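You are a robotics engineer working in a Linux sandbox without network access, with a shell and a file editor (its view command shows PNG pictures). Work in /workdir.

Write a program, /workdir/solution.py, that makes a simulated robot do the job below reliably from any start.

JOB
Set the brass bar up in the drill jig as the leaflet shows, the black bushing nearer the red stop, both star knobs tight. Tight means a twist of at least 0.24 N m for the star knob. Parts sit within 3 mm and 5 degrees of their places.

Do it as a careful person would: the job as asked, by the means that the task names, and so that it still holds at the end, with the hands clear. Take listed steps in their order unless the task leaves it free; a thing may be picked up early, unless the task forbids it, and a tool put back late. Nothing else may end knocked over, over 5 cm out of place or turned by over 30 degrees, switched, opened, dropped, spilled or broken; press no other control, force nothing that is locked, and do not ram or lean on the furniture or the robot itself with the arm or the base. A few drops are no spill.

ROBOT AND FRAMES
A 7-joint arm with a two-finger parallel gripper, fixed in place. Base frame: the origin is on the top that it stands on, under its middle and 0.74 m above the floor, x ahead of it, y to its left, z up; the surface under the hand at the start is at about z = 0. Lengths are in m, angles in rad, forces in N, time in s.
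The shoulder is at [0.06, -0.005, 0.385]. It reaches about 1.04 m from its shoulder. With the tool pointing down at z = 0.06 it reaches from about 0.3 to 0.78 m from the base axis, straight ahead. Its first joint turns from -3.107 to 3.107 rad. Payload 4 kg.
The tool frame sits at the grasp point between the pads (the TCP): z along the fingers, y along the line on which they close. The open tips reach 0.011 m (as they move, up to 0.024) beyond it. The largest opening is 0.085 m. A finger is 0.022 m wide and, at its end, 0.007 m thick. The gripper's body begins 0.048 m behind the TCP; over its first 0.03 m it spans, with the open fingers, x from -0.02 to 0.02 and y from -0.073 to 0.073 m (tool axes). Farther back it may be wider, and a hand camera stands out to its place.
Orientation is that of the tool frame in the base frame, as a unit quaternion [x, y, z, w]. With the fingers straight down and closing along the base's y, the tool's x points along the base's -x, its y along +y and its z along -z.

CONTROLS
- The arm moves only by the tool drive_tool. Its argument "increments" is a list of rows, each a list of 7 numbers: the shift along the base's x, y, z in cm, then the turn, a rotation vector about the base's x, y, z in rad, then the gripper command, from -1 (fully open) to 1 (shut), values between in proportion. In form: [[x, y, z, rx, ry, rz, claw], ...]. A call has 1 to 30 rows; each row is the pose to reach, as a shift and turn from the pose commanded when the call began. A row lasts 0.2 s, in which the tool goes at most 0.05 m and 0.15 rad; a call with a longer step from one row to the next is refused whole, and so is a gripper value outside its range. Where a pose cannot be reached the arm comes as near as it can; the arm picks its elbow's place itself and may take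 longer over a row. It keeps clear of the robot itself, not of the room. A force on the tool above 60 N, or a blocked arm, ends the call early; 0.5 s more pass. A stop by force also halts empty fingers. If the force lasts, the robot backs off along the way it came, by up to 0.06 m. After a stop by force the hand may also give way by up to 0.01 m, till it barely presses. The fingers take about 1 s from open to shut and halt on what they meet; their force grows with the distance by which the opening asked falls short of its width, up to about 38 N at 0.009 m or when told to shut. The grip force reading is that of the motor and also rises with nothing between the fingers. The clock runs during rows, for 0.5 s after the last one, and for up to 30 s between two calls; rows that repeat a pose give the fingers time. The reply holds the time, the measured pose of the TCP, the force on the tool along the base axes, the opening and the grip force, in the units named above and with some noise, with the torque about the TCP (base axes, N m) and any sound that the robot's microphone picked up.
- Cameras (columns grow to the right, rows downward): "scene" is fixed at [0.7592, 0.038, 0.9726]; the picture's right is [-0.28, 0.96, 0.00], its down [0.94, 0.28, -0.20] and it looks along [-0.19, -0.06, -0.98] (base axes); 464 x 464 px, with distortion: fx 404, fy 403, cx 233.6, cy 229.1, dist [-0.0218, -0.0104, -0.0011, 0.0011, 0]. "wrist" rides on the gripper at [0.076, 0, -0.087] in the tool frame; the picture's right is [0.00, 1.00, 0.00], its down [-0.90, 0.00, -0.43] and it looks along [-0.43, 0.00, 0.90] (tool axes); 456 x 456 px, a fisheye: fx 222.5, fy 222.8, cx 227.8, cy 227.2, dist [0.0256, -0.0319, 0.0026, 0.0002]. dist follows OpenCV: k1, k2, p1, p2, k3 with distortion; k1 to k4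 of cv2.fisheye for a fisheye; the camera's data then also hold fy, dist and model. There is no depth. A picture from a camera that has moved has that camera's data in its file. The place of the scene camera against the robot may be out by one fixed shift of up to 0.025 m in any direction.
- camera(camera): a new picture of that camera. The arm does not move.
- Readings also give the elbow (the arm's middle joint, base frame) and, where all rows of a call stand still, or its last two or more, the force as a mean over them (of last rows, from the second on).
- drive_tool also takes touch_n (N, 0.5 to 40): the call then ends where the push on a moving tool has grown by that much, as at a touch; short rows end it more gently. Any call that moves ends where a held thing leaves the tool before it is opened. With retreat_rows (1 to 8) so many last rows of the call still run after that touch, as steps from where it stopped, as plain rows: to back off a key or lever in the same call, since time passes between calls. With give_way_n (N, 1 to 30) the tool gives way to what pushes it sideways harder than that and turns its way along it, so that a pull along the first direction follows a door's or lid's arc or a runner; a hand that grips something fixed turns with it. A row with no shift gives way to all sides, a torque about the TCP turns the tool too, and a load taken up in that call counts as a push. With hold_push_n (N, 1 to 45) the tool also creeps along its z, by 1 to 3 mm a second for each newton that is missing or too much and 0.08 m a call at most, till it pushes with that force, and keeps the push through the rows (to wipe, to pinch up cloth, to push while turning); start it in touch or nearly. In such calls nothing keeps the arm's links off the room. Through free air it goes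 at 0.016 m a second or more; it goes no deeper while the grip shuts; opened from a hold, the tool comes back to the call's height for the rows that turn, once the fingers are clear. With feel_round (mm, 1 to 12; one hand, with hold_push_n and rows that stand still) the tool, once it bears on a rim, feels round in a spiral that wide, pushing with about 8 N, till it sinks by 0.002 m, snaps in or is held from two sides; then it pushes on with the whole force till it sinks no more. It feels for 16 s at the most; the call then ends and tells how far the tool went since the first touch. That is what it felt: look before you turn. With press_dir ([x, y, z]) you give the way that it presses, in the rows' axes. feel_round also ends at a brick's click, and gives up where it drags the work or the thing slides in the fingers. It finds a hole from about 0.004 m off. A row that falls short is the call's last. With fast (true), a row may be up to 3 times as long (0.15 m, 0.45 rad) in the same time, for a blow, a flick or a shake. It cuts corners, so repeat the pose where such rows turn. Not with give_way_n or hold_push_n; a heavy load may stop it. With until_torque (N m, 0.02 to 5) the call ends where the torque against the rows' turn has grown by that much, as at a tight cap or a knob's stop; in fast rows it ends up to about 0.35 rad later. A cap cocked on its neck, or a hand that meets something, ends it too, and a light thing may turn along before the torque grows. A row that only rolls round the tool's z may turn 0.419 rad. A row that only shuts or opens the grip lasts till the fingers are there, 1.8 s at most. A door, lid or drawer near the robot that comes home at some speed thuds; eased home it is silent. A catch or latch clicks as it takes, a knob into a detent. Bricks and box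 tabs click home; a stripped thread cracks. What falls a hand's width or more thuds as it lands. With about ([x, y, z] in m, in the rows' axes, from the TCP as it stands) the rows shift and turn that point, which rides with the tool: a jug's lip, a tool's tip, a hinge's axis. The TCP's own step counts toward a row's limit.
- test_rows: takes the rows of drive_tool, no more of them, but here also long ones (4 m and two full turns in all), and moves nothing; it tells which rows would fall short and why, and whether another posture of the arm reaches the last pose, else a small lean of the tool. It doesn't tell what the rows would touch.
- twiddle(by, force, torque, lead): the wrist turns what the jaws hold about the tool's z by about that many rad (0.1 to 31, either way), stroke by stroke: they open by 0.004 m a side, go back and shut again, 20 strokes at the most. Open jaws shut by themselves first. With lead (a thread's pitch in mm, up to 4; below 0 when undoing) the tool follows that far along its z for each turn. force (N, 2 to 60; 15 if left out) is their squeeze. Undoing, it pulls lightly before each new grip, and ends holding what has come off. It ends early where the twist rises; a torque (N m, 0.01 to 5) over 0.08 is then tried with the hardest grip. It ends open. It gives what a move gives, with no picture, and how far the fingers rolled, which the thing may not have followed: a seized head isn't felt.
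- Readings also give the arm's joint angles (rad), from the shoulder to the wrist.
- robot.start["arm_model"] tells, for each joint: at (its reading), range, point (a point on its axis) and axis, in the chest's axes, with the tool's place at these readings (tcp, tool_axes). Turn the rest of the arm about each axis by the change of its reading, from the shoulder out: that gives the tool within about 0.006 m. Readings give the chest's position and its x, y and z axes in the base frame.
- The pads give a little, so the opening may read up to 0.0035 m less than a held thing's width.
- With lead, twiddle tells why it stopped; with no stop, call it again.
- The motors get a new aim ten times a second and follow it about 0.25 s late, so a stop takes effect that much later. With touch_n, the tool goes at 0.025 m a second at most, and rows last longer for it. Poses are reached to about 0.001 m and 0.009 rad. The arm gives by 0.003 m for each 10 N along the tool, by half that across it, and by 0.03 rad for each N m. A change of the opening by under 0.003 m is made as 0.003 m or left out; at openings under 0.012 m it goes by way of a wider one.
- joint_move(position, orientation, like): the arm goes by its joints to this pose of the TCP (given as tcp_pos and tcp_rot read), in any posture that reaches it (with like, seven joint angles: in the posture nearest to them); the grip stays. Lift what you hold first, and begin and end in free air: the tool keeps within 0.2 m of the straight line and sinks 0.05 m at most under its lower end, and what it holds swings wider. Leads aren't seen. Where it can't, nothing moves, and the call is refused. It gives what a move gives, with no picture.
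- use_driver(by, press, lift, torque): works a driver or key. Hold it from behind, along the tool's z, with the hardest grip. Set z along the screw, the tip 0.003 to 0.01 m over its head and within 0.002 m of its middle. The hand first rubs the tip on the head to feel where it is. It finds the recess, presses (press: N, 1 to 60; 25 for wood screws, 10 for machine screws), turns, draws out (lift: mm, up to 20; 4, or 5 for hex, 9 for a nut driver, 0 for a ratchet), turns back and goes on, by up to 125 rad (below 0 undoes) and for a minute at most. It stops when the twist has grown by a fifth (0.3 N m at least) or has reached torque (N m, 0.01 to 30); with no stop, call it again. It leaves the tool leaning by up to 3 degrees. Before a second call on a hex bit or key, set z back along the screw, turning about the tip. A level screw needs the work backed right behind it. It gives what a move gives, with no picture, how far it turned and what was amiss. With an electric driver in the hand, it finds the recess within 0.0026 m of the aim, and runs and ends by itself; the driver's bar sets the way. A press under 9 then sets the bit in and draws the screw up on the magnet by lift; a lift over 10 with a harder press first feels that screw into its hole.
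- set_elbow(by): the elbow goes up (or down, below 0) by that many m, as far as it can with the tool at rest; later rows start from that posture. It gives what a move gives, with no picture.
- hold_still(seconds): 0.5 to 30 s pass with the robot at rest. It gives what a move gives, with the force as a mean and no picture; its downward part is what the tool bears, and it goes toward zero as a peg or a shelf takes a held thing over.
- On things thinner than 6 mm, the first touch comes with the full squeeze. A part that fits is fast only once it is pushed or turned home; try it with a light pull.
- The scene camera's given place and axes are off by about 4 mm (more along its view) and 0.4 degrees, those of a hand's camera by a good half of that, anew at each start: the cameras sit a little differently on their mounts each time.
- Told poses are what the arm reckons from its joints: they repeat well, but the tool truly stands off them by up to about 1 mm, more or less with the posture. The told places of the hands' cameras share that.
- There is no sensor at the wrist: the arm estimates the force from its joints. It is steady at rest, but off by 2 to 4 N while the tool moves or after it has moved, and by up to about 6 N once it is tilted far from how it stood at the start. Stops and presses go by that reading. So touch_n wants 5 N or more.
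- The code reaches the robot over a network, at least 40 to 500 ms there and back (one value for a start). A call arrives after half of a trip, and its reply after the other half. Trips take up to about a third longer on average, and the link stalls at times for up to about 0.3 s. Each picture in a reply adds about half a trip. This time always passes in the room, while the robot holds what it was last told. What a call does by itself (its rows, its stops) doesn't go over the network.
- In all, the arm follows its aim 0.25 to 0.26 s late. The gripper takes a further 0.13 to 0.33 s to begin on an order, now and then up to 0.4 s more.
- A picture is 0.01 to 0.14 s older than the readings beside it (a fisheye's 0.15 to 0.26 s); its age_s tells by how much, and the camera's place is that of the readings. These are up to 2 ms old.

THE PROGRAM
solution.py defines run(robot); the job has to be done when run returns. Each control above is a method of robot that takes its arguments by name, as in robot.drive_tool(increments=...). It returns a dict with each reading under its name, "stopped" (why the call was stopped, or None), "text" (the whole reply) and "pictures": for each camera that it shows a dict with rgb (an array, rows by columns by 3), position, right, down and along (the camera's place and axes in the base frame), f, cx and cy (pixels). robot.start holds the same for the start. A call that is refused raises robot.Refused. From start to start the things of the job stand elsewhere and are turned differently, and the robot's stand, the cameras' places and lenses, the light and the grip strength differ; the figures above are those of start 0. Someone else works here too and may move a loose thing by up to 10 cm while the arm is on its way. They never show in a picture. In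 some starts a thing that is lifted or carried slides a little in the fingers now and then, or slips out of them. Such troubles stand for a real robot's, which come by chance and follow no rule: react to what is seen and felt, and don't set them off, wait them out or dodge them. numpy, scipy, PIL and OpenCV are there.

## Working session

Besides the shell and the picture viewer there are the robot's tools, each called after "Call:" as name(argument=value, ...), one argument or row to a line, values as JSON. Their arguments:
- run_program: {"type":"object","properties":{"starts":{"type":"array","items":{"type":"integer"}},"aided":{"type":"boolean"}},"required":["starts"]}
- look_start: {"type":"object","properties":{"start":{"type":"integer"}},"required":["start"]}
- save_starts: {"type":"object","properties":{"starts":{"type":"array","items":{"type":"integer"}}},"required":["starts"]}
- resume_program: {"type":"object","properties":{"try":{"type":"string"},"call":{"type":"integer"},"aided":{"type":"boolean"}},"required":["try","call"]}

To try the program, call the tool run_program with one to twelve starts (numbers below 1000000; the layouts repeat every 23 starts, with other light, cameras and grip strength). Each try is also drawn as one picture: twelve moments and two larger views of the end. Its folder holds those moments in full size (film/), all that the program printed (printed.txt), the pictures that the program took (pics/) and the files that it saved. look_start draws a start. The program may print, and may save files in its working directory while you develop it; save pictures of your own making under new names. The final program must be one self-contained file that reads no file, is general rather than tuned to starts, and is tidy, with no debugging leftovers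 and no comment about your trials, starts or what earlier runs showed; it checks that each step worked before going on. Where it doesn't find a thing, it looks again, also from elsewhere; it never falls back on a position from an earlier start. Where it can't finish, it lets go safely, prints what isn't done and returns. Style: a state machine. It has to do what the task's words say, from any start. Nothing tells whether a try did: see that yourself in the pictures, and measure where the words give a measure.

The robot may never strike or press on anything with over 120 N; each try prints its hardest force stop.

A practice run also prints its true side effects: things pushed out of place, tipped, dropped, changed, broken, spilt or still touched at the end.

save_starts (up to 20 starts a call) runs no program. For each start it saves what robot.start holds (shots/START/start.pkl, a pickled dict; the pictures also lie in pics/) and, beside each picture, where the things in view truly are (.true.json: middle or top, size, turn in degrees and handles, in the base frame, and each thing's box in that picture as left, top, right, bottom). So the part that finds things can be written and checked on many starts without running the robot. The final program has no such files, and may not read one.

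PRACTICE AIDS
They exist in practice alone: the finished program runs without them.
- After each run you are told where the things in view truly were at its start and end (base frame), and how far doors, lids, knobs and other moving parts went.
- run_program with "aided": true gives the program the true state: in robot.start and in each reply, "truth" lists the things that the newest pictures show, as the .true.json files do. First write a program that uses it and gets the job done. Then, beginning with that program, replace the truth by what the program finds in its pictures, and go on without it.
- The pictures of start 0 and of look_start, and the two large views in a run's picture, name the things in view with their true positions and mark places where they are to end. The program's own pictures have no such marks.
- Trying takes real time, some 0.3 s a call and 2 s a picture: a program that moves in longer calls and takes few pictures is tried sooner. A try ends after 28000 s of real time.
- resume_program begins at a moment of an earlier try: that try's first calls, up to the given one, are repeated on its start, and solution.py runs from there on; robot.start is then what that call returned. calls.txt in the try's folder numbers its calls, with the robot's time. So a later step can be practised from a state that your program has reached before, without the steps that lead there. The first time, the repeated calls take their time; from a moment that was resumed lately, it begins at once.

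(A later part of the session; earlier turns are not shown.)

Call:
run_program(
  starts=[8,22,26,33,35,36],
  aided=true,
)

```text
start 8: the program ran to its end; ended at 1546 s after 721 calls; force stops 0; side effects: none; picture: runs/022_start8/film.png
truly, at the start (base frame, m): vee block middle [0.294, -0.086, 0.021], turned 94.0 degrees; vee block middle [0.223, -0.166, 0.015], turned 109.0 degrees; stop pin middle [0.661, 0.294, 0.034], turned 45.0 degrees; brass bar middle [0.428, 0.168, 0.016], turned -14.0 degrees; bushing plate middle [0.628, 0.013, 0.01], turned -141.0 degrees; black drill bushing middle [0.738, 0.176, 0.017], turned -152.0 degrees; gold drill bushing middle [0.733, 0.028, 0.011], turned -57.0 degrees; star knob middle [0.646, 0.168, 0.019], turned -12.0 degrees; star knob middle [0.745, 0.305, 0.013], turned -116.0 degrees; jig base middle [0.441, -0.044, 0.045], turned 45.0 degrees; jig kit board middle [0.502, 0.078, 0.011], turned 45.0 degrees
truly, at the end (base frame, m): vee block middle [0.473, -0.014, 0.041], turned -135.0 degrees; vee block middle [0.409, -0.078, 0.041], turned -135.0 degrees; stop pin middle [0.488, 0.001, 0.04], turned -30.0 degrees; brass bar middle [0.441, -0.046, 0.054], turned 45.0 degrees; bushing plate middle [0.44, -0.045, 0.07], turned -136.0 degrees; black drill bushing middle [0.43, -0.056, 0.076], turned -96.0 degrees; gold drill bushing middle [0.451, -0.035, 0.076], turned 18.0 degrees; star knob middle [0.414, -0.019, 0.088], turned -98.0 degrees; star knob middle [0.468, -0.073, 0.088], turned 127.0 degrees; jig base middle [0.441, -0.046, 0.045], turned 45.0 degrees; jig kit board middle [0.502, 0.077, 0.011], turned 45.0 degrees; drill jig leaflet middle [0.313, 0.305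, 0.133], turned 46.0 degrees
truly, parts that move: mower starter handle slides from 0 (shut) to 450 (open) mm: -0 at the start, -0 to -0 on the way, -0 at the end
carry: injected drop of the vee block
carry: a move was stopped: the held thing left the tool; the commanded pose is now the measured one
insert: the bushing plate does not go into its seat
lift: a move was stopped: stopped in row 5: the held thing left the tool; the commanded pose is now the measured one
carry: injected drop of the black drill bushing
721|1546 finish: END [] cpu 150

start 22: the program ran to its end; ended at 951 s after 416 calls; force stops 0; side effects: none; picture: runs/022_start22/film.png
truly, at the start (base frame, m): vee block middle [0.26, -0.127, 0.018], turned 50.0 degrees; vee block middle [0.167, -0.099, 0.015], turned 25.0 degrees; stop pin middle [0.626, 0.329, 0.034], turned 45.0 degrees; brass bar middle [0.307, 0.125, 0.016], turned -62.0 degrees; bushing plate middle [0.559, 0.032, 0.011], turned -129.0 degrees; black drill bushing middle [0.806, 0.149, 0.011], turned -168.0 degrees; gold drill bushing middle [0.612, 0.159, 0.017], turned -177.0 degrees; star knob middle [0.664, 0.087, 0.016], turned 38.0 degrees; star knob middle [0.738, 0.146, 0.013], turned 173.0 degrees; jig base middle [0.405, -0.009, 0.045], turned 45.0 degrees; jig kit board middle [0.467, 0.113, 0.011], turned 45.0 degrees
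truly, at the end (base frame, m): vee block middle [0.434, 0.021, 0.044], turned 45.0 degrees; vee block middle [0.373, -0.041, 0.041], turned 45.0 degrees; stop pin middle [0.626, 0.329, 0.034], turned 45.0 degrees; brass bar middle [0.307, 0.125, 0.016], turned -62.0 degrees; bushing plate middle [0.559, 0.032, 0.011], turned -129.0 degrees; black drill bushing middle [0.806, 0.149, 0.011], turned -168.0 degrees; gold drill bushing middle [0.612, 0.159, 0.017], turned -177.0 degrees; star knob middle [0.664, 0.087, 0.016], turned 38.0 degrees; star knob middle [0.738, 0.146, 0.013], turned 173.0 degrees; washing tub middle [0.809, 0.485, 0.05], turned -45.0 degrees; beige work shorts middle [0.796, 0.494, 0.037], its own corners (two of the hem, then the upper outer ends) [[0.754, 0.467, 0.005], [0.842, 0.388, 0.005], [0.928, 0.454, 0.007], [0.841, 0.579, 0.007]], the middle of its top edge [0.865, 0.454, 0.005], 18% lying open; jig kit board middle [0.467, 0.113, 0.011], turned 45.0 degrees
truly, parts that move: mower starter handle slides from 0 (shut) to 450 (open) mm: -0 at the start, -0 to -0 on the way, -0 at the end
carry: injected drop of the vee block
release: the vee block is not seen in its seat
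The vee block is nowhere to be seen.
Not done: the vee block by the pin is not in place.
Not done: the stop pin is not in place.
Not done: the brass bar is not in place.
Not done: the bushing plate is not in place.
Not done: the black bushing is not in place.
Not done: the gold bushing is not in place.
Not done: the first star knob is not in place.
Not done: the second star knob is not in place.
416|951 give_up: END ['vee block by the pin', 'stop pin', 'brass bar', 'bushing plate', 'black bushing', 'gold bushing', 'first star knob', 'second star knob'] cpu 213

start 26: the program ran to its end; ended at 641 s after 322 calls; force stops 0; side effects: none; picture: runs/022_start26/film.png
truly, at the start (base frame, m): vee block middle [0.409, 0.118, 0.021], turned 5.0 degrees; vee block middle [0.307, 0.123, 0.021], turned -111.0 degrees; stop pin middle [0.26, 0.675, 0.034], turned 90.0 degrees; brass bar middle [0.225, 0.47, 0.016], turned -51.0 degrees; bushing plate middle [0.439, 0.477, 0.01], turned 142.0 degrees; black drill bushing middle [0.323, 0.613, 0.017], turned 6.0 degrees; gold drill bushing middle [0.519, 0.624, 0.011], turned -126.0 degrees; star knob middle [0.337, 0.536, 0.019], turned 102.0 degrees; star knob middle [0.467, 0.594, 0.013], turned -27.0 degrees; jig base middle [0.343, 0.28, 0.045], turned 90.0 degrees; jig kit board middle [0.3, 0.41, 0.011], turned 90.0 degrees
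truly, at the end (base frame, m): vee block middle [0.344, 0.265, 0.038], turned -27.0 degrees; vee block middle [0.344, 0.234, 0.058], turned 90.0 degrees; stop pin middle [0.26, 0.675, 0.034], turned 90.0 degrees; brass bar middle [0.225, 0.47, 0.016], turned -51.0 degrees; bushing plate middle [0.44, 0.477, 0.01], turned 142.0 degrees; black drill bushing middle [0.323, 0.613, 0.017], turned 6.0 degrees; gold drill bushing middle [0.519, 0.624, 0.011], turned -126.0 degrees; star knob middle [0.337, 0.536, 0.019], turned 102.0 degrees; star knob middle [0.467, 0.594, 0.013], turned -27.0 degrees; jig base middle [0.343, 0.28, 0.045], turned 90.0 degrees; jig kit board middle [0.3, 0.41, 0.011], turned 90.0 degrees; drill jig leaflet middle [0.039, 0.478, 0.133], turned 86.0 degrees
truly, parts that move: mower starter handle slides from 0 (shut) to 450 (open) mm: -0 at the start, -0 to -0 on the way, -0 at the end
lift: a move was stopped: stopped in row 3: the held thing left the tool; the commanded pose is now the measured one
carry: injected drop of the vee block
align: the vee block does not come to rest over its seat
align: the vee block does not come to rest over its seat
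align: the vee block does not come to rest over its seat
align: the vee block does not come to rest over its seat
align: the vee block does not come to rest over its seat
align: the vee block does not come to rest over its seat
align: the vee block does not come to rest over its seat
align: the vee block does not come to rest over its seat
Not done: the vee block by the red stop is not in place.
Not done: the vee block by the pin is not in place.
Not done: the stop pin is not in place.
Not done: the brass bar is not in place.
Not done: the bushing plate is not in place.
Not done: the black bushing is not in place.
Not done: the gold bushing is not in place.
Not done: the first star knob is not in place.
Not done: the second star knob is not in place.
322|641 give_up: END ['vee block by the red stop', 'vee block by the pin', 'stop pin', 'brass bar', 'bushing plate', 'black bushing', 'gold bushing', 'first star knob', 'second star knob'] cpu 73

start 33: the program ran to its end; ended at 2178 s after 913 calls; force stops 0; side effects: none; picture: runs/022_start33/film.png
truly, at the start (base frame, m): vee block middle [0.081, -0.262, 0.015], turned -97.0 degrees; vee block middle [0.143, -0.361, 0.021], turned -158.0 degrees; stop pin middle [0.675, -0.26, 0.034], turned 0.0 degrees; brass bar middle [0.241, -0.136, 0.01], turned -11.0 degrees; bushing plate middle [0.47, -0.372, 0.011], turned -100.0 degrees; black drill bushing middle [0.558, -0.537, 0.011], turned -166.0 degrees; gold drill bushing middle [0.733, -0.483, 0.011], turned -112.0 degrees; star knob middle [0.72, -0.318, 0.013], turned 146.0 degrees; star knob middle [0.59, -0.484, 0.013], turned -135.0 degrees; jig kit board middle [0.41, -0.3, 0.011], turned 0.0 degrees; drill jig leaflet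 middle [0.426, 0.01, 0.133], turned 0.0 degrees; jig base middle [0.28, -0.343, 0.045], turned 0.0 degrees
truly, at the end (base frame, m): vee block middle [0.324, -0.343, 0.041], turned -180.0 degrees; vee block middle [0.234, -0.343, 0.041], turned -180.0 degrees; stop pin middle [0.345, -0.343, 0.04], turned 120.0 degrees; brass bar middle [0.278, -0.343, 0.054], turned -180.0 degrees; bushing plate middle [0.279, -0.344, 0.07], turned -180.0 degrees; black drill bushing middle [0.264, -0.344, 0.076], turned 147.0 degrees; gold drill bushing middle [0.294, -0.344, 0.076], turned 114.0 degrees; star knob middle [0.279, -0.305, 0.088], turned 97.0 degrees; star knob middle [0.279, -0.381, 0.088], turned 166.0 degrees; jig base middle [0.279, -0.343, 0.045], turned 0.0 degrees; jig kit board middle [0.41, -0.301, 0.011], turned 0.0 degrees; drill jig leaflet middle [0.426, 0.01, 0.133], turned 0.0 degrees
truly, parts that move: mower starter handle slides from 0 (shut) to 450 (open) mm: -0 at the start, -0 to -0 on the way, -0 at the end
carry: injected drop of the stop pin
carry: a move was stopped: the held thing left the tool; the commanded pose is now the measured one
carry: injected drop of the bushing plate
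insert: the star knob does not go into its seat
insert: the star knob does not go into its seat
carry: injected drop of the star knob
There is no room to take the star knob.
insert: the star knob does not go into its seat
insert: the star knob does not go into its seat
carry: a move was stopped: the held thing left the tool; the commanded pose is now the measured one
913|2178 finish: END [] cpu 299

start 35: the program ran to its end; ended at 1467 s after 613 calls; force stops 0; side effects: none; picture: runs/022_start35/film.png
truly, at the start (base frame, m): vee block middle [0.059, -0.264, 0.015], turned 70.0 degrees; vee block middle [0.114, -0.322, 0.021], turned 93.0 degrees; stop pin middle [0.675, -0.26, 0.034], turned 0.0 degrees; brass bar middle [0.517, -0.119, 0.01], turned 28.0 degrees; bushing plate middle [0.459, -0.422, 0.011], turned -59.0 degrees; black drill bushing middle [0.657, -0.408, 0.017], turned 67.0 degrees; gold drill bushing middle [0.626, -0.357, 0.017], turned -98.0 degrees; star knob middle [0.565, -0.405, 0.019], turned 150.0 degrees; star knob middle [0.573, -0.286, 0.019], turned 27.0 degrees; jig kit board middle [0.41, -0.3, 0.011], turned 0.0 degrees; jig base middle [0.28, -0.343, 0.045], turned 0.0 degrees; drill jig leaflet middle [0.408, 0.01, 0.133], turned 1.0 degrees
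truly, at the end (base frame, m): vee block middle [0.325, -0.343, 0.041], turned 0.0 degrees; vee block middle [0.235, -0.343, 0.041], turned 0.0 degrees; stop pin middle [0.347, -0.343, 0.04], turned -165.0 degrees; brass bar middle [0.28, -0.343, 0.054], turned 0.0 degrees; bushing plate middle [0.28, -0.343, 0.07], turned 180.0 degrees; black drill bushing middle [0.269, -0.317, 0.086], turned 50.0 degrees; gold drill bushing middle [0.626, -0.357, 0.017], turned -98.0 degrees; star knob middle [0.573, -0.286, 0.019], turned 27.0 degrees; jig kit board middle [0.41, -0.3, 0.011], turned 0.0 degrees; washing tub middle [0.915, -0.28, 0.05], turned -90.0 degrees; beige work shorts middle [0.912, -0.265, 0.037], its own corners (two of the hem, then the upper outer ends) [[0.863, -0.254, 0.005], [0.869, -0.372, 0.005], [0.977, -0.386, 0.007], [1.004, -0.236, 0.007]], the middle of its top edge [0.932, -0.341, 0.005], 18% lying open
truly, parts that move: mower starter handle slides from 0 (shut) to 450 (open) mm: -0 at the start, -0 to -0 on the way, -0 at the end
carry: injected drop of the bushing plate
There is no room to take the bushing plate.
inspect: the bushing plate is not where it seemed to be
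carry: injected drop of the black drill bushing
carry: injected drop of the black drill bushing
carry: injected drop of the black drill bushing
The black drill bushing is nowhere to be seen.
Not done: the black bushing is not in place.
Not done: the gold bushing is not in place.
Not done: the first star knob is not in place.
Not done: the second star knob is not in place.
613|1466 give_up: END ['black bushing', 'gold bushing', 'first star knob', 'second star knob'] cpu 369

start 36: the program ran to its end; ended at 2733 s after 1753 calls; force stops 0; side effects: none; picture: runs/022_start36/film.png
truly, at the start (base frame, m): vee block middle [0.051, -0.235, 0.015], turned 175.0 degrees; vee block middle [0.119, -0.437, 0.019], turned -70.0 degrees; stop pin middle [0.675, -0.26, 0.034], turned 0.0 degrees; brass bar middle [0.2, -0.204, 0.016], turned -100.0 degrees; bushing plate middle [0.472, -0.386, 0.011], turned 161.0 degrees; black drill bushing middle [0.618, -0.29, 0.017], turned -13.0 degrees; gold drill bushing middle [0.606, -0.548, 0.011], turned 44.0 degrees; star knob middle [0.546, -0.535, 0.013], turned -48.0 degrees; star knob middle [0.56, -0.341, 0.019], turned -162.0 degrees; jig base middle [0.28, -0.343, 0.045], turned 0.0 degrees
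truly, at the end (base frame, m): vee block middle [0.235, -0.344, 0.041], turned -180.0 degrees; vee block middle [0.325, -0.343, 0.041], turned 0.0 degrees; stop pin middle [0.346, -0.343, 0.04], turned -137.0 degrees; brass bar middle [0.279, -0.344, 0.054], turned 0.0 degrees; bushing plate middle [0.28, -0.343, 0.07], turned 0.0 degrees; black drill bushing middle [0.265, -0.343, 0.076], turned -27.0 degrees; gold drill bushing middle [0.295, -0.343, 0.076], turned -76.0 degrees; star knob middle [0.28, -0.305, 0.088], turned 155.0 degrees; star knob middle [0.501, -0.378, 0.022], turned -170.0 degrees; mower bail middle [0.31, 0.327, 0.245], turned to -0.0 degrees (shut 0.0, open 36.0)
truly, parts that move: mower starter handle slides from 0 (shut) to 450 (open) mm: -0 at the start, -0 to -0 on the way, -0 at the end; mower bail turns from 0 (shut) to 36 (open) degrees: -0 at the start, -0 to -0 on the way, -0 at the end
carry: injected drop of the vee block
carry: injected drop of the stop pin
pick: the stop pin is not seen where it was
lift: a move was stopped: stopped in row 3: the held thing left the tool; the commanded pose is now the measured one
pick: the stop pin is not seen where it was
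carry: injected drop of the star knob
inspect: found no place from which to see the star knob
inspect: found no place from which to see the star knob
inspect: found no place from which to see the star knob
inspect: found no place from which to see the star knob
inspect: found no place from which to see the star knob
inspect: found no place from which to see the star knob
inspect: found no place from which to see the star knob
inspect: found no place from which to see the star knob
inspect: found no place from which to see the star knob
inspect: found no place from which to see the star knob
inspect: found no place from which to see the star knob
inspect: found no place from which to see the star knob
inspect: found no place from which to see the star knob
Not done: the second star knob is not in place.
931|2733 give_up: END ['second star knob'] cpu 712
```

```bash
cd /workdir; cut -c1-230 runs/022_start22/log.txt | sed -n 1,200p | grep -v "search: found \[\]" | head -90
```

```text
2|1 find_jig: jig found 0.65
12|44 find_furniture: furniture [130.2 343.6   0.3] [0.  0.  2.3] 0.8
12|44 find_furniture: furniture [636.2  60.7   0. ] [ 0.   0.  -0.2] 0.69
29|85 calibrate_camera: calibration [-0.5 -1.   3. ] [-0.3 -0.2  0.2] [404.6  -8.5  -0.2] [-0. -0. 45.] 0.39
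29|85 calibrate_camera: furniture [130.6 345.8   0.2] [0.  0.  2.6] 0.82
29|85 calibrate_camera: furniture [637.3  65.2   0.8] [ 0.  -0.  -0.1] 0.69
47|114 survey: found [('bushi', 0.76, 0.89, 'T[ 0.8  0.7 -1.1]/0'), ('brass', 0.48, 0.55, 'T[-0.3  0.4 -0.6]/0'), ('star ', 0.25, 0.23, 'T[-1.7  2.3  1.4]/90'), ('star ', 0.43, 0.4, 'T[-0.5  0.6 -0.4]/0'), ('black', 0.48, 0.31, 'T
47|114 choose: == vee block by the red stop
53|149 choose: jig [ 1.  -0.  -0.   0.1  0.   0.6] 0.42
61|164 inspect: inspect vee block [-231.8  103.6    0.4] [  0.1   0.  -19.5] 0.26 0.26 T[ 0.4 -0.1 -0.1]/0
61|164 inspect: found [('vee b', 0.22, 0.2, 'T[-0.1 -1.6 -3.1]/15')]
61|164 inspect: home? 216.1 19.5 0.0
61|164 plan_grasp: plan 1.38 direct open 0.062 tilts [35. 35.] grip [10.9  0.  28.5] [  -0. -145.   -0.]
67|185 pick: hover [ 0.1 -0.4 -0.  -0.   0.1  0.4] 0.34
68|188 pick: at grasp [-0.3 -0.   0.1  0.1 -1.1 -3.6] None [1.  0.5 0.6]
69|190 pick: closed 0.0439 42.7 [1.3 0.5 1.2]
70|192 lift: lift 0.0439 [ 2.2 -0.1 -3.1] None
73|197 carry: INJECT drop at [-64.5   3.2 103.1]
75|201 carry: TROUBLE injected drop of the vee block
83|224 inspect: inspect vee block [-186.3   17.9    0.3] [0.1 0.  4.9] 0.14 0.12 T[ 0.1 -0.5 -3.1]/15
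83|224 inspect: gone
83|224 inspect: found []
108|275 compare: changes [(0.36, 0.35, 'T[ 1.   0.1 -1.4]/0')]
114|292 inspect: inspect vee block [-63.2   1.3  59.8] [ 0.4 -0.1 -3. ] 0.45 0.27 T[ 0.9  0.7 -0.6]/0
114|292 inspect: found [('vee b', 0.24, 0.18, 'T[-0.7 -1.4 -3.1]/15')]
114|292 inspect: home? 38.9 3.0 0.0
114|292 plan_grasp: plan 0.22 direct open 0.062 tilts [0.3 0.1] grip [ 0.   0.  31.9] [  0. 180.   0.]
119|308 pick: hover [-0.4 -1.5 -0.  -0.   0.  -1.1] 0.45
120|310 pick: at grasp [ 0.   0.2 -0.5  0.1  0.3  0.3] None [-0.9  1.1  0.3]
121|313 pick: closed 0.0439 41.9 [-0.9  0.9  0.5]
122|315 lift: lift 0.0439 [-0.7  0.  -3. ] None
126|318 align: held [ 0.1  0.4  0.1  0.2 -1.3  0.6] 0.47 0.0439 T[ 0.1 -0.4  0. ]/0
126|318 align: jig [-0.3 -1.1 -0.   0.   0.  -0.6] 0.41
126|318 align: step [ -0.7  -1.  -22.4   1.6   1.    0. ]
129|322 align: held [-0.1  0.2  0.   0.1 -1.4  0.3] 0.53 0.0439 T[ 0.3 -0.4 -0.5]/0
129|322 align: jig [-0.3 -0.2  0.   0.   0.1  0.8] 0.45
129|322 align: step [-0.  -0.2  0.1  1.7  1.   0.6]
131|326 insert: down [0. 0. 0.] [ 0.   0.2  0.3 -1.7 -1.  -0.6] [ 0.6  1.2 -2.1] stopped in row 12: t 0.0439
135|331 release: jig [ 0.5  0.4  0.   0.1 -0.  -0.5] 0.43
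135|331 release: seated 0.55 T[ 0.6 -0.2 -0.2]/0
135|331 release: home? 0.2 0.4 0.0
135|331 choose: == vee block by the pin
142|340 choose: jig [ 0.1 -0.1 -0.  -0.   0.   1. ] 0.43
148|358 inspect: inspect vee block [-186.1   18.     0.3] [0.1 0.  5. ] 0.14 0.12 T[ 0.2 -0.3 -3.1]/15
148|358 inspect: gone
148|358 inspect: found []
156|400 inspect: inspect stop pin [394.1  83.7   6. ] [0.1 0.  0. ] 0.25 0.1 T[-1.8  0.3 -0.2]/0
156|400 inspect: found []
163|410 inspect: inspect star knob [ 252.2 -102.    17.5] [90.  -3.7 -3.7] 0.17 0.15 T[-0.8  1.   1.4]/90
163|410 inspect: gone
163|410 inspect: found []
170|426 inspect: inspect black drill bushing [ 395.  -171.3   -1.1] [  0.   0. -45.] 0.41 0.37 T[-0.9  0.6 -0.6]/0
170|426 inspect: found []
177|439 inspect: inspect star knob [ 343.7 -125.9   -0. ] [  0.   0. -51.] 0.25 0.25 T[-1.2 -0.6 -0.4]/0
177|439 inspect: found [('star ', 0.21, 0.18, 'T[0.1 0.5 1.5]/90')]
183|450 inspect: inspect star knob [ 251.9 -103.    17.5] [90. -5. -5.] 0.18 0.15 T[-0.6 -0.1  1.4]/90
183|450 inspect: gone
183|450 inspect: found [('star ', 0.21, 0.18, 'T[-1.2  0.5 -0.9]/90')]
189|461 inspect: inspect star knob [ 251.5 -102.    15.2] [ 72.   67.6 -71.9] 0.19 0.17 T[-1.1  0.7 -0.9]/90
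189|461 inspect: gone
189|461 inspect: found [('star ', 0.2, 0.17, 'T[-1.1  0.7 -0.9]/90')]
195|473 inspect: inspect star knob [ 251.4 -102.    15.2] [ 72.4  67.3 -72.4] 0.19 0.16 T[-1.3  0.5 -0.9]/90
195|473 inspect: gone
195|473 inspect: found []
224|528 search: found [('vee b', 0.24, 0.21, 'T[ 0.4  0.  -3.1]/15')]
231|560 inspect: inspect vee block [-185.1   17.8    0.3] [0.1 0.  4.4] 0.22 0.18 T[ 1.   0.2 -3.1]/15
231|560 inspect: found []
231|560 inspect: home? 232.4 4.3 0.0
231|560 plan_grasp: plan 0.45 direct open 0.062 tilts [20. 20.] grip [-6.5  0.  30.8] [  0. 160.   0.]
236|572 pick: hover [-1.   0.8  0.  -0.  -0.  -9.1] 0.26
237|575 pick: at grasp [-0.5  0.1  0.3  1.8 -3.4  4.2] None [ 0.6  0.5 -0.4]
238|577 pick: closed 0.0439 42.2 [ 0.1 -0.4 -0.3]
239|579 lift: lift 0.0439 [-0.3  1.4 -2.3] None
245|588 align: held [ 0.1  0.7  0.   0.6 -0.2  0.2] 0.15 0.0439 T[ 0.3  0.9 -2.4]/15
245|588 align: jig [-0.6  1.4 -0.   0.1 -0.1 -1.3] 0.52
245|588 align: step [ -0.5   0.9 -22.    0.   -4.   -0.5]
248|592 align: held [ 0.1  0.8  0.   0.5 -0.1  0.3] 0.14 0.0439 T[ 0.4  0.3 -2.7]/15
248|592 align: jig [-0.3 -0.1 -0.   0.  -0.1  0.5] 0.54
248|592 align: step [ 0.  -0.7  0.3  0.  -4.2  0.1]
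250|595 insert: down [0. 0. 0.] [ 0.2 -0.1  6.7  0.7  2.3 -0. ] [ 0.3  2.3 -0.1] stopped in row 8: th 0.0439
253|600 insert: down [-1.4 -1.4  0. ] [-0.7 -0.4  5.6 -2.2 -1.   0.8] [-0.6  0.5 -1.6] stopped in row 8: th 0.0439
256|604 insert: down [1.4 1.4 0. ] [ 0.8  0.6  7.5 -1.4 -2.8  0.9] [ 0.6  0.8 -2.3] stopped in row 7: th 0.0439
259|609 insert: down [-1.9  0.5  0. ] [-0.   0.2  6.4 -0.   4.2 -0.1] [-0.2 -0.1 -1.5] stopped in row 8: th 0.0439
262|613 insert: down [ 1.9 -0.5  0. ] [-0.3 -0.4  6.9 -1.4 -2.8  0.9] [-0.7  0.2 -2.1] stopped in row 8: th 0.0439
265|617 insert: down [-0.5  1.9  0. ] [-0.1 -0.3  6.8 -1.9  3.4  0.2] [ 0.3  0.1 -0.8] stopped in row 8: th 0.0439
268|622 insert: down [ 0.5 -1.9  0. ] [ 0.4  0.2  6.8  6.  -0.1 -1.1] [-1.   0.3  0.3] stopped in row 8: th 0.0439
271|627 insert: down [-2.8 -2.8  0. ] [ 0.5  0.   1.   1.7 -6.1 -1.7] [ 1.5  0.6 -2.7] stopped in row 12: t 0.0439
275|632 release: jig [ 0.3 -0.  -0.  -0.  -0.  -0.1] 0.48
275|632 release: seated 0.22 T[-1.  -0.3 -2.3]/15
275|632 release: home? 4.9 1.8 0.0
```

```bash
cd /workdir && cut -c1-230 runs/022_start26/log.txt | sed -n 8,75p; cat h1.py h6.py dv.py
```

```text
48|108 choose: == vee block by the red stop
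54|141 choose: jig [ 0.2  0.   0.  -0.  -0.1 -1. ] 0.48
61|151 inspect: inspect vee block [-156.8   36.1    6. ] [  0.    0.  -21.1] 0.4 0.35 T[-0.5  0.1 -0.1]/0
61|151 inspect: found []
61|151 inspect: home? 119.3 21.1 0.0
61|151 plan_grasp: plan 0.16 direct open 0.062 tilts [0. 0.] grip [ 0.   0.  31.9] [  0. 180.   0.]
65|161 pick: hover [ 0.1 -0.1 -0.  -0.   0.   0.5] 0.42
66|165 pick: at grasp [ 0.2  0.6  0.2 -1.1  1.6 -3.1] None [-1.3  0.4  0.5]
67|167 pick: closed 0.044 30.9 [-0.7  0.4  1.2]
68|169 lift: lift 0.044 [-0.4  0.4 -1.6] None
69|171 lift: TROUBLE a move was stopped: stopped in row 3: the held thing left the tool; the commanded pose is now the measured one
77|184 inspect: inspect vee block [-162.   -65.9    6. ] [  0.   0. -85.] 0.37 0.34 T[-0.5 -0.2 -0. ]/0
77|184 inspect: found []
77|184 inspect: home? 135.7 84.9 0.0
77|184 plan_grasp: plan 0.19 direct open 0.062 tilts [0. 0.] grip [ 0.   0.  31.9] [  0. 180.   0.]
82|210 pick: hover [ 0.1  0.4 -0.  -0.  -0.  -3.1] 0.43
83|213 pick: at grasp [-0.3 -0.  -0.5 -1.9 -2.1  5. ] None [-1.2 -0.4  1.8]
84|215 pick: closed 0.044 30.3 [-1.3 -0.4  1.9]
85|217 lift: lift 0.044 [-1.7  0.3 -1.7] None
89|228 carry: INJECT drop at [-45.1   0.3 104.5]
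91|232 carry: TROUBLE injected drop of the vee block
98|243 inspect: inspect vee block [-154.6   30.9    6. ] [  0.    0.  -22.5] 0.4 0.35 T[-0.2  0.3 -0.1]/0
98|243 inspect: found []
98|243 inspect: home? 115.7 22.4 0.0
98|243 plan_grasp: plan 0.18 direct open 0.062 tilts [0. 0.] grip [ 0.   0.  31.9] [  0. 180.   0.]
103|264 pick: hover [-0.5 -0.3 -0.  -0.  -0.   0.6] 0.38
104|267 pick: at grasp [-0.3  0.4 -0.1  0.  -0.   1.5] None [-1.   0.   1.5]
105|270 pick: closed 0.044 31.4 [-0.8 -0.1  1. ]
106|272 lift: lift 0.044 [ 0.   0.2 -3. ] None
112|289 align: held [-0.5  0.6 -0.1  0.1  0.5  0.5] 0.41 0.044 T[-0.2 -0.1  0.1]/0
112|289 align: jig [ 0.  -0.2  0.  -0.  -0.   0.6] 0.43
112|289 align: step [ -0.8  -0.1 -22.1  -0.6   2.5   3. ]
115|292 align: held [-0.5  0.8 -0.2 -0.3  0.5  1. ] 0.42 0.044 T[ 0.1 -0.3  0.2]/0
115|292 align: jig [-0.1 -0.1  0.  -0.   0.   0.1] 0.41
115|292 align: step [-0.2  0.  -9.2 -3.4  0.1  3.6]
118|296 align: held [-0.4  0.7 -0.1 -0.2  0.3  0.8] 0.43 0.044 T[-0.1 -0.2  0.1]/0
118|296 align: jig [-0.2  0.2  0.  -0.   0.  -0.3] 0.4
118|296 align: step [-0.2  0.2 -9.  -4.6 -1.4  3.1]
121|299 align: held [-0.4  0.7 -0.1 -0.1  0.2  0.7] 0.44 0.044 T[-0.  -0.2  0. ]/0
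121|299 align: jig [ 0.1  0.   0.  -0.   0.   0.2] 0.4
121|299 align: step [-0.2  0.2 -9.  -4.5 -1.5  3.2]
124|303 align: held [-0.4  0.7 -0.1 -0.1  0.4  0.7] 0.44 0.044 T[-0.2 -0.3  0.1]/0
124|303 align: jig [-0.  -0.   0.  -0.  -0.  -0.4] 0.41
124|303 align: step [-0.1  0.2 -9.  -1.9 -1.5  2.8]
125|305 align: TROUBLE the vee block does not come to rest over its seat
129|310 align: held [-0.4  0.8 -0.1  0.1  0.4  0.7] 0.44 0.044 T[ 0.1 -0.2  0.2]/0
129|310 align: jig [ 0.3 -0.   0.  -0.   0.   0.3] 0.4
129|310 align: step [ -0.1   0.  -22.1  -2.   -1.7   3.1]
132|313 align: held [-0.4  0.7 -0.1 -0.   0.6  0.7] 0.45 0.044 T[-0.2 -0.3  0.1]/0
132|313 align: jig [-0.1  0.1  0.  -0.  -0.   0.5] 0.42
132|313 align: step [ 0.1  0.3 -9.  -2.2 -1.6  3.5]
135|317 align: held [-0.4  0.5 -0.   0.1  0.3  0.2] 0.44 0.044 T[-0.3  0.  -0.1]/0
135|317 align: jig [-0.  -0.  -0.  -0.  -0.  -0.1] 0.44
135|317 align: step [-0.7 -0.  -8.8 -4.8 -1.8  3. ]
138|320 align: held [-0.5  0.5 -0.1 -0.   0.3  0.5] 0.43 0.044 T[ 0.4  0.  -0.1]/0
138|320 align: jig [-0.  -0.1 -0.  -0.1 -0.  -0.2] 0.45
138|320 align: step [-0.5 -0.1 -8.8 -3.4 -0.2  3.1]
141|324 align: held [-0.5  0.4 -0.1 -0.1  0.4  0.6] 0.42 0.044 T[ 0.3 -0.2 -0.1]/0
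141|324 align: jig [-0.  -0.1 -0.  -0.  -0.   0.2] 0.44
141|324 align: step [-0.4  0.  -8.8 -5.  -1.6  3.3]
142|326 align: TROUBLE the vee block does not come to rest over its seat
147|334 set_down: held [-0.2  0.1 -0.   0.3  0.2  0.2] 0.4 0.044 T[-0.1 -0.1  0.2]/0
149|341 set_down: set down [1.  0.7 0.1 0.2 3.1 1. ] [-1.5 -0.7  5.1] None
158|355 inspect: inspect vee block [ -19.4 -201.2   -0.1] [0.  0.  0.3] 0.49 0.45 T[ 0.   0.2 -0.1]/0
158|355 inspect: found []
158|355 inspect: home? 204.4 0.3 0.0
158|355 plan_grasp: plan 0.19 direct open 0.062 tilts [0. 0.] grip [ 0.   0.  31.9] [  0. 180.   0.]
163|374 pick: hover [-0.3  0.1 -0.   0.   0.   2.9] 0.42
from dv import *
ims=[]
d=loadrun(sys.argv[1]); lo,hi=int(sys.argv[2]),int(sys.argv[3])
for v in d['views']:
    if lo<=v.call<=hi:
        items=[(KINDS[n].shape,p,NO_SOLIDS) for n,p,s in v.parts if s is None and n!=v.load]
        if v.load: items.append((KINDS[v.load].shape,v.tool@v.held,NO_SOLIDS))
        ims.append(draw(v,items if len(sys.argv)<5 else [],zoom=False,size=456,label='%s %d'%(v.state,v.call)))
sheet(ims[:6],3,'o.png')
from dv import *
d=loadrun(sys.argv[1]); name=sys.argv[2]; lo,hi=int(sys.argv[3]),int(sys.argv[4]); ims=[]
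for v in d['views']:
    if lo<=v.call<=hi:
        T=[t for t in v.truth if t['name']==name]
        if not T: continue
        c=np.array(T[0]['centre']); u=v.project(c[None])[0]; h=70; size=228; k=size/2/h
        M=np.array([[k,0,size/2-k*u[0]],[0,k,size/2-k*u[1]]])
        im=cv2.warpAffine(v.image[:,:,::-1].copy(),M,(size,size),flags=cv2.INTER_CUBIC); im=np.clip(im,0,255).astype(np.uint8)
        cv2.putText(im,'%s %d'%(v.state,v.call),(3,14),0,0.45,(0,0,255),1); ims.append(im)
sheet(ims[:30],6,'o.png')
import time,glob,pickle,sys,os,json
for f in sorted(glob.glob('/workdir/src/[0-9]*.py')): exec(compile(open(f).read(),f,'exec'))
np.set_printoptions(precision=2,suppress=True,linewidth=170)
def mkview(e,corr=np.eye(4)): return View(e['pic'],corr,hand_solids(e.get('opening',0.085)).at(e['tool']))
def draw(v,items,zoom=True,size=400,half=None,label='',gamma=0.65):
    pts=[v.project(v.outline(s,p,o)[0]) for s,p,o in items]; allp=np.vstack(pts) if pts else np.zeros((0,2))
    if zoom and len(allp):
        lo,hi=allp.min(0),allp.max(0); m=(lo+hi)/2; h=half or (hi-lo).max()/2+8
    else: m=np.array([228,228.]); h=228
    k=size/2/h; M=np.array([[k,0,size/2-k*m[0]],[0,k,size/2-k*m[1]]])
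    im=cv2.warpAffine(np.clip(v.image[:,:,::-1],0,255).astype(np.float32),M,(size,size),flags=cv2.INTER_CUBIC); im=(255*(np.clip(im,0,255)/255.)**gamma).astype(np.uint8)
    cols=[(0,255,0),(255,0,255),(0,255,255),(255,255,0),(0,0,255)]
    for i,p in enumerate(pts):
        for u in p@M[:,:2].T+M[:,2]:
            x,y=int(round(u[0])),int(round(u[1]))
            if 0<=x<size-1 and 0<=y<size-1: im[y:y+2,x:x+2]=cols[i%5]
    cv2.putText(im,label,(3,14),0,0.45,(0,255,255),1); return im
def sheet(ims,cols,out):
    ims=list(ims)
    while len(ims)%cols: ims.append(ims[0]*0)
    cv2.imwrite(out,np.vstack([np.hstack(ims[i:i+cols]) for i in range(0,len(ims),cols)]))
def fmt(p): return '%s %s'%(np.round(p[:3,3]*1000,1),np.round(np.degrees(turn_vector(p[:3,:3])),1))
KINDS={s.kind.name:s.kind for s in SEATS}
def loadrun(path):
    d=pickle.load(open(path+'/data.pkl','rb')); V=[]
    for e in d['views']:
        v=View.__new__(View); v.__dict__.update(e); v.image=v.image.astype(np.float32); v.hand=Solids(v.hand); V.append(v)
    d['views']=V; return d
```

```bash
cd /workdir && cut -c1-200 runs/022_start22/log.txt | grep -v "search: found \[\]" | sed -n 91,125p; echo; grep -n "INJECT\|TROUBLE\|changes\|gone" runs/022_start35/log.txt | cut -c1-200; echo; cut -c1-200 runs/022_start36/log.txt | grep -A25 "INJECT drop" | tail -32
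```

```text
275|632 release: TROUBLE the vee block is not seen in its seat
282|640 inspect: inspect vee block [42.1  0.4 25.6] [ 0.1  0.  -0. ] 0.07 0.04 T[ 0.1  0.5 -3.7]/15
282|640 inspect: gone
282|640 inspect: found []
301|697 search: found [('star ', 0.26, 0.2, 'T[-0.5  2.4 -0.9]/90')]
307|706 inspect: inspect star knob [ 254.  -101.7   15.2] [ 73.   66.9 -72.9] 0.19 0.17 T[ 0.2  2.4 -0.9]/90
307|706 inspect: found []
416|951 give_up: END ['vee block by the pin', 'stop pin', 'brass bar', 'bushing plate', 'black bushing', 'gold bushing', 'first star knob', 'second star knob'] cpu 213

24:76|182 insert: INJECT miss [-2.6 -0.7  0. ]
100:216|454 carry: INJECT drop at [ 95.3 -54.6 105.7]
101:218|459 carry: TROUBLE injected drop of the bushing plate
102:244|504 compare: changes [(0.41, 0.38, 'T[-2.   0.8 -0.5]/17')]
110:263|575 inspect: TROUBLE the bushing plate is not where it seemed to be
139:316|681 carry: INJECT drop at [143.8 -90.  122.7]
140:318|685 carry: TROUBLE injected drop of the black drill bushing
141:343|734 compare: changes [(0.4, 0.25, 'T[ 0.8  0.5 -0.6]/0'), (0.23, 0.17, 'T[-145.4  146.4   -1.2]/0'), (0.0, 0.0, 'T[ 93.4 283.4  -0.6]/0'), (0.0, 0.0, 'T[123.2 300.1  -0.6]/0')]
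150:361|808 carry: INJECT drop at [ -9.2  -4.9 144.2]
151:363|811 carry: TROUBLE injected drop of the black drill bushing
152:388|861 compare: changes [(0.09, 0.04, 'T[87.7 59.4 68.5]/90'), (0.05, 0.03, 'T[117.6  92.3  68.6]/90'), (0.31, 0.25, 'T[ 0.6  0.9 -0.3]/90'), (0.05, 0.03, 'T[88.2 38.3 68.5]/90')]
161:409|939 carry: INJECT drop at [-14.6  -0.2 244.8]
162:411|943 carry: TROUBLE injected drop of the black drill bushing
163:436|994 compare: changes [(0.16, 0.08, 'T[ 0.2 -4.5 -0. ]/180'), (0.19, 0.08, 'T[30.  27.1  3.4]/180'), (0.05, 0.02, 'T[  3.9 -33.8  -0.5]/180'), (0.11, 0.06, 'T[-2.3 12.6 -0.5]/180')]

354|825 compare: changes [(0.04, 0.02, 'T[-280.3 -137.1   -9.2]/90'), (0.35, 0.28, 'T[-2.7  1.2 -0.5]/90'), (0.04, 0.02, 'T[270.1  42.6  31.8]/90'), (0.05, 0.02, 'T[13.8 10.4 -0.5]/90')]
361|845 inspect: inspect stop pin [129.1  19.7  10.9] [-68.8  69.5  68.9] 0.31 0.24 T[-2.8  0.1 -0.5]/90
361|845 inspect: found []
361|845 inspect: home? 84.2 89.9 0.0
361|845 plan_grasp: plan 2.19 [-100.  -180.    -0.6] [ 0.1 -0.1  0.1] open 0.028 tilts [30. 60.] grip [-34.8   0.   46.7] [  0. 120.   0.]
--
599|1318 carry: INJECT drop at [215.3  -9.9  92.7]
601|1322 carry: TROUBLE injected drop of the star knob
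608|1336 inspect: inspect star knob [ 266.5 -191.2    0.2] [ 0.1 -0.1 12.5] 0.29 0.28 T[ 0.1 -0.  -0.4]/0
608|1336 inspect: found []
608|1336 plan_grasp: plan 0.02 direct open 0.05 tilts [0.  0.1] grip [ 0.   0.  38.8] [  0. 180.   0.]
613|1352 pick: hover [ 0.3  0.8 -0.   0.  -0.   1. ] 0.27
614|1355 pick: at grasp [ 0.  -0.1  0.2  1.2 -1.6 -2.8] None [-1.6 -1.5  0.7]
615|1357 pick: closed 0.0326 43.2 [-1.6 -1.5  0.8]
615|1357 pick: home? 358.8 0.0 0.0
616|1359 lift: lift 0.0326 [-0.9 -0.9 -0.3] None
621|1371 align: held [ 0.2 -0.2  0.1 -0.  -0.3 -0.3] 0.18 0.0326 T[ 0.4 -1.  -0.6]/0
621|1371 align: jig [ 0.1  0.7  0.  -0.   0.   6.6] 0.43
621|1371 align: step [ -0.7   0.8 -22.1  -1.2   2.2   3.3]
624|1375 align: held [ 0.2 -0.4  0.1  0.  -0.3  0. ] 0.14 0.0326 T[ 1.  -0.7 -0.3]/0
624|1375 align: jig [-0.1 -0.2 -0.  -0.   0.  -1.3] 0.46
624|1375 align: step [-0.2 -0.7 -0.4 -1.2  2.2  2.3]
626|1379 insert: down [0. 0. 0.] [ 0.6 -0.2  7.8  1.2 -2.2 -2.3] [-0.7 -2.4  1. ] stopped in row 9: th 0.0326
626|1379 start_thread: window 2.7 2.7 7.8
630|1388 start_thread: stroke 2.7 2.7 lag 2 0.25 tz 0.1 False yaw 23 [25.0] T[-1.7 -0.2 -0.4]/0
636|1403 run_down: stroke 2.62 5.3 lag 1 0.19 tz -0.04 False yaw 54 [55.0] T[ 1.8 -1.9  0.1]/0
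642|1419 run_down: stroke 2.62 7.9 lag 0 0.26 tz -0.04 False yaw 24 [25.0] T[-1.4  0.1  0.5]/0
648|1436 run_down: stroke 2.62 10.6 lag 1 0.23 tz -0.06 False yaw 53 [54.0] T[ 1.4 -1.5  0. ]/0
654|1452 run_down: stroke 2.62 13.2 lag 2 0.25 tz -0.02 False yaw 25 [25.0] T[-1.8 -0.1  0.5]/0
660|1467 run_down: stroke 2.62 15.8 lag 1 0.23 tz -0.08 False yaw 53 [54.0] T[ 1.8 -2.1 -0. ]/0
666|1483 run_down: stroke 2.62 18.4 lag 4 0.23 tz -0.06 False yaw 28 [25.0] T[-1.7 -0.   0.4]/0
672|1498 run_down: stroke 2.62 21.0 lag 4 0.21 tz 0.0 False yaw 53 [54.0] T[ 1.2 -1.7 -0.1]/0
```

```bash
cd /workdir && cat src/30_vision.py
```

```text
# ---------------------------------------------------------------- pictures

EDGE_BINS = 12


class View:
    """One picture of the wrist camera, with its lens and the place that it was taken from."""

    FIELD = 0.93        # rad from the lens's axis, within which the picture is trusted

    def __init__(self, picture, correction, arm):
        axes = np.c_[picture["right"], picture["down"], picture["along"]]
        self.told = pose(picture["position"], Rotation.from_matrix(axes).as_matrix())
        self.pose = self.told @ correction
        self.tool, self.joints = arm.pose, arm.joints
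        self.hand = hand_solids(arm.opening).at(arm.pose)
        self.focal = np.array([picture["f"], picture["fy"]])
        self.centre = np.array([picture["cx"], picture["cy"]])
        self.lens = np.array(picture["dist"][:4], float)
        self.image = cv2.GaussianBlur(np.asarray(picture["rgb"], np.float32), (0, 0), 0.6)

    @property
    def eye(self):
        return self.pose[:3, 3]

    @cached_property
    def hues(self):
        """For each pixel, the logarithms of red over green and of blue over green."""
        logs = np.log(self.image + 8)
        return logs[..., ::2] - logs[..., 1:2]

    def sample(self, picture, points):
        """The values that a picture like this one has where the points show."""
        pixels = np.clip(self.project(points) + 0.5, 0, min(self.image.shape[:2]) - 1).astype(int)
        return picture[pixels[:, 1], pixels[:, 0]]

    def project(self, points):
        local = (points - self.eye) @ self.pose[:3, :3]
        off_axis = np.hypot(local[..., 0], local[..., 1]) + 1e-12
        angle = np.arctan2(off_axis, local[..., 2])
        bent = angle * np.polyval([*self.lens[::-1], 1], np.minimum(angle, 1.2) ** 2)
        return local[..., :2] * (bent / off_axis)[..., None] * self.focal + self.centre

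    def rays(self, pixels):
        flat = (pixels - self.centre) / self.focal
        bent = np.linalg.norm(flat, axis=-1, keepdims=True) + 1e-12
        angle = np.minimum(bent, 1.2)
        for _ in range(3):
            angle = np.minimum(bent / np.polyval([*self.lens[::-1], 1], angle ** 2), 1.2)
        local = np.concatenate([flat / bent * np.sin(angle), np.cos(angle)], axis=-1)
        return local @ self.pose[:3, :3].T

    def slopes(self, points):
        """How each point's pixel moves with its place: points by 2 by 3."""
        pixels = self.project(points)
        return np.stack([self.project(points + 1e-5 * e) - pixels for e in np.eye(3)], -1) / 1e-5

    def sees(self, points, others=NO_SOLIDS):
        inside = unit(points - self.eye) @ self.pose[:3, 2] > np.cos(self.FIELD)
        return inside & ~self.hand.hide(points, self.eye) & ~others.hide(points, self.eye)

    def outline(self, shape, place, others=NO_SOLIDS):
        """The edge points of a shape at that place that this picture shows, with tangents."""
        eye = apply(inverse(place), self.eye)
        points, tangents = shape.contour(eye)
        facing = ~shape.body.hide(points, eye)
        points, tangents = apply(place, points[facing]), tangents[facing] @ place[:3, :3].T
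        seen = self.sees(points, others)
        return points[seen], tangents[seen]

    def nearest_edges(self, points, tangents, spread):
        """For each point, the offset in pixels of the likeliest edge across its tangent, how
        clear that edge is, and how the offset changes with the point's place."""
        pixels, slopes = self.project(points), self.slopes(points)
        along = np.einsum("nij,nj->ni", slopes, tangents)
        stretch = np.linalg.norm(along, axis=1) / np.linalg.norm(slopes, axis=(1, 2)) * 1.41
        along = unit(along)
        across = along[:, ::-1] * (-1, 1)
        offsets = np.arange(-2 * spread - 1.5, 2 * spread + 1.6, 0.5)
        line = pixels[:, None] + offsets[:, None] * across[:, None]
        profile = sum(cv2.remap(self.image, (line + side * along[:, None]).astype(np.float32),
                                None, cv2.INTER_CUBIC) for side in (-1, 0, 1)) / 3
        rise = np.linalg.norm(profile[:, 2:] - profile[:, :-2], axis=2)
        before, peak, after = rise[:, :-2], rise[:, 1:-1], rise[:, 2:]
        bend = np.minimum(before - 2 * peak + after, -1e-6)
        offset = offsets[2:-2] + np.clip(0.25 * (before - after) / bend, -0.5, 0.5)
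        contrast = peak / (profile[:, 2:-2].mean(axis=2) + 25)
        clarity = np.clip((contrast - 0.04) / 0.2, 0, 1) * (peak >= before) * (peak > after)
        merit = clarity * contrast ** 0.25 * np.exp(-0.5 * (offset / spread) ** 2)
        best = (np.arange(len(points)), merit.argmax(axis=1))
        return offset[best], clarity[best] * stretch, np.einsum("ni,nij->nj", across, slopes)

    @cached_property
    def edge_maps(self):
        """For each direction, how clearly an edge of that direction passes near each pixel."""
        dx, dy = (cv2.Sobel(self.image, -1, *order, scale=0.125) for order in ((1, 0), (0, 1)))
        level = self.image.mean(axis=2) + 25
        xx, xy, yy = ((a * b).sum(axis=2) / level ** 2 for a, b in ((dx, dx), (dx, dy), (dy, dy)))
        contrast = np.sqrt(xx + yy)
        crest = contrast / (cv2.dilate(contrast, np.ones((3, 3))) + 1e-6)
        clarity = np.clip((contrast - 0.03) / 0.12, 0, 1) * crest ** 2
        direction = 0.5 * np.arctan2(2 * xy, xx - yy) + np.pi / 2
        maps = [clarity * np.cos(direction - i * np.pi / EDGE_BINS) ** 12 for i in range(EDGE_BINS)]
        cross = cv2.getStructuringElement(cv2.MORPH_CROSS, (3, 3))
        return np.stack([cv2.dilate(255 * m, cross) for m in maps]).astype(np.uint8)

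    def edge_support(self, points, tangents, shifts):
        """For each shift of the points, the sum of the edge clarity under them."""
        pixels, slopes = self.project(points), self.slopes(points)
        along = np.einsum("nij,nj->ni", slopes, tangents)
        bins = np.rint(np.arctan2(along[:, 1], along[:, 0]) * EDGE_BINS / np.pi).astype(int)
        moved = (pixels[:, :, None] + slopes @ shifts.T + 0.5).astype(int)
        moved = np.clip(moved, 0, min(self.image.shape[:2]) - 1)
        found = self.edge_maps[bins[:, None] % EDGE_BINS, moved[:, 1], moved[:, 0]]
        return found.sum(axis=0) / 255


class RepeatedView(View):
    """A view from the same place as an earlier one. What is stale has been moved knowingly."""

    def __init__(self, view, earlier, stale):
        self.__dict__.update(view.__dict__)
        self.stale = stale
        rays = self.rays(np.dstack(np.indices(self.image.shape[:2])[::-1]))
        ground = self.eye + rays * (self.eye[2] - 0.02) / np.maximum(-rays[..., 2:], 0.3)
        before = cv2.remap(earlier.image, earlier.project(ground).astype(np.float32), None, cv2.INTER_LINEAR)
        lit = before.mean(axis=2) > 40
        before *= np.median((self.image[lit] + 1) / (before[lit] + 1), axis=0)
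        cross = cv2.getStructuringElement(cv2.MORPH_CROSS, (3, 3))
        excess = np.maximum(self.image - cv2.dilate(before, cross), cv2.erode(before, cross) - self.image)
        changed = excess.max(axis=2) > 0.1 * (before.mean(axis=2) + 25)
        changed = cv2.morphologyEx(changed.astype(np.uint8), cv2.MORPH_CLOSE, np.ones((3, 3)))
        self.changed = cv2.morphologyEx(changed, cv2.MORPH_OPEN, cross)
        self.edge_maps = self.edge_maps * cv2.dilate(self.changed, np.ones((5, 5)))

    def is_stale(self, points):
        return self.stale.hide(2 * points - self.eye, self.eye)


def firmness(spreads, axes=np.eye(3)):
    """The information matrix of six spreads: shifts along the axes and turns about them."""
    frame = np.kron(np.eye(2), axes)
    return frame @ np.diag(1 / np.square(spreads)) @ frame.T


FREE = firmness([0.02] * 3 + [0.5] * 3)
LEVEL = firmness([0.02, 0.02, 0.002, 0.002, 0.002, 0.5])
FLAT = firmness([0.01, 0.01, 0.00005, 0.0005, 0.0005, 0.3])
WIDE_FIT, CLOSE_FIT = (4, 3, 2, 2, 1.5, 1, 1, 1), (2, 1.5, 1, 1, 1)


def edge_equations(view, shape, place, others, spread):
    """Weighted offsets of a shape's edges in a view, their slopes, and the points."""
    points, tangents = view.outline(shape, place, others)
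    if not len(points):
        return np.zeros(0), np.zeros(0), np.zeros((0, 3)), points
    offsets, clarity, slopes = view.nearest_edges(points, tangents, spread)
    weights = clarity / (1 + (offsets / (0.7 * spread)) ** 2) ** 2 / spread ** 2
    return offsets, weights, slopes, points


def fit(shape, start, views, others=NO_SOLIDS, prior=FREE, spreads=CLOSE_FIT, anchor=None):
    """The place of a shape that suits the views best, and the share of its edges found there."""
    place, anchor = start, start if anchor is None else anchor
    for spread in spreads:
        matrix, pull, found = prior.copy(), prior @ difference(anchor, place), []
        for view in views:
            offsets, weights, slopes, points = edge_equations(view, shape, place, others, spread)
            rows = np.c_[slopes, np.cross(points - place[:3, 3], slopes)]
            matrix += rows.T @ (rows * weights[:, None])
            pull += rows.T @ (weights * offsets)
            found.extend(weights * spread ** 2)
        place = nudged(place, np.linalg.solve(matrix, pull))
    return place, sum(found) / (len(found) + 10)


def calibrate(shape, place, views):
    """The camera's true seat on its mount and the place of a shape that stands on the bench,
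    from views of that shape from several sides."""
    place = flat_pose(*place[:2, 3], 0, np.arctan2(place[1, 0], place[0, 0]))
    prior = np.diag(1 / np.square([0.02, 0.02, 0.0004, 0.002, 0.002, 0.1]
                                  + [0.002, 0.002, 0.004] + [0.005] * 3 + [0.0003] * 3 * len(views)))
    state = np.zeros(len(prior))        # the shape's place, the mount, each view's own shift
    for spread in (5, 4, *WIDE_FIT, 1, 1):
        matrix, pull = prior.copy(), -prior @ state
        for i, view in enumerate(views):
            own = slice(12 + 3 * i, 15 + 3 * i)
            view.pose = shifted(view.told @ nudged(np.eye(4), state[6:12]), state[own])
            offsets, weights, slopes, points = edge_equations(
                view, shape, nudged(place, state[:6]), NO_SOLIDS, spread)
            rows = np.zeros((len(points), len(state)))
            rows[:, :6] = np.c_[slopes, np.cross(points - place[:3, 3], slopes)]
            rows[:, 6:9] = -slopes @ view.pose[:3, :3]
            rows[:, 9:12] = -np.cross(points - view.eye, slopes) @ view.pose[:3, :3]
            rows[:, own] = -slopes
            matrix += rows.T @ (rows * weights[:, None])
            pull += rows.T @ (weights * offsets)
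        state += np.linalg.solve(matrix, pull)
    return nudged(np.eye(4), state[6:12]), nudged(place, state[:6])


def grid(reach, step, heights=(0,)):
    """Shifts on a level disc, at each of the heights."""
    ticks = np.arange(-int(reach / step), int(reach / step) + 1) * step
    shifts = np.stack(np.meshgrid(ticks, ticks, heights), axis=-1).reshape(-1, 3)
    return shifts[np.hypot(shifts[:, 0], shifts[:, 1]) <= reach + 1e-9]


def search(shape, places, shifts, views, others=NO_SOLIDS):
    """Each place at its best shift, with the share of edges found there, the best first."""
    results = []
    for place in places:
        support, count = np.zeros(len(shifts)), 10
        for view in views:
            points, tangents = view.outline(shape, place, others)
            every = slice(None, None, len(points) // 150 + 1)
            support += view.edge_support(points[every], tangents[every], shifts)
            count += len(points[every])
        results.append((shifted(place, shifts[support.argmax()]), support.max() / count))
    return sorted(results, key=lambda result: -result[1])
```

```bash
cd /workdir && export OMP_NUM_THREADS=1 OPENBLAS_NUM_THREADS=1; cut -c1-200 runs/022_start36/log.txt | tail -42 | grep -v stroke | head -24; python h6.py runs/022_start35 "black drill bushing" 411 440
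```

```text
788|1801 inspect: gone
788|1801 inspect: found []
794|1824 search: found []
800|1834 search: found []
806|1856 search: found []
815|1871 search: found []
823|1884 search: found []
829|1898 search: found []
835|1915 search: found []
841|1924 search: found []
847|1937 search: found [('star ', 0.23, 0.18, 'T[-118.2 -322.5   -7.5]/90')]
854|1953 inspect: inspect star knob [ 106.3 -373.5    8. ] [-48.4  49.3  79. ] 0.07 0.03 T[-115.1 -328.    -8.1]/90
854|1953 inspect: gone
854|1953 inspect: found []
860|1981 search: found []
870|2006 search: found []
877|2019 search: found []
883|2039 search: found []
889|2064 search: found []
898|2093 search: found []
904|2108 search: found []
910|2127 search: found [('black', 0.34, 0.22, 'T[-414.4  178.8  -66.1]/0')]
916|2159 inspect: inspect vee block [-430.9  168.1   29.8] [  0.1 179.9   0.1] 0.16 0.11 T[-385.9  169.   -26.1]/0
916|2159 inspect: gone
```

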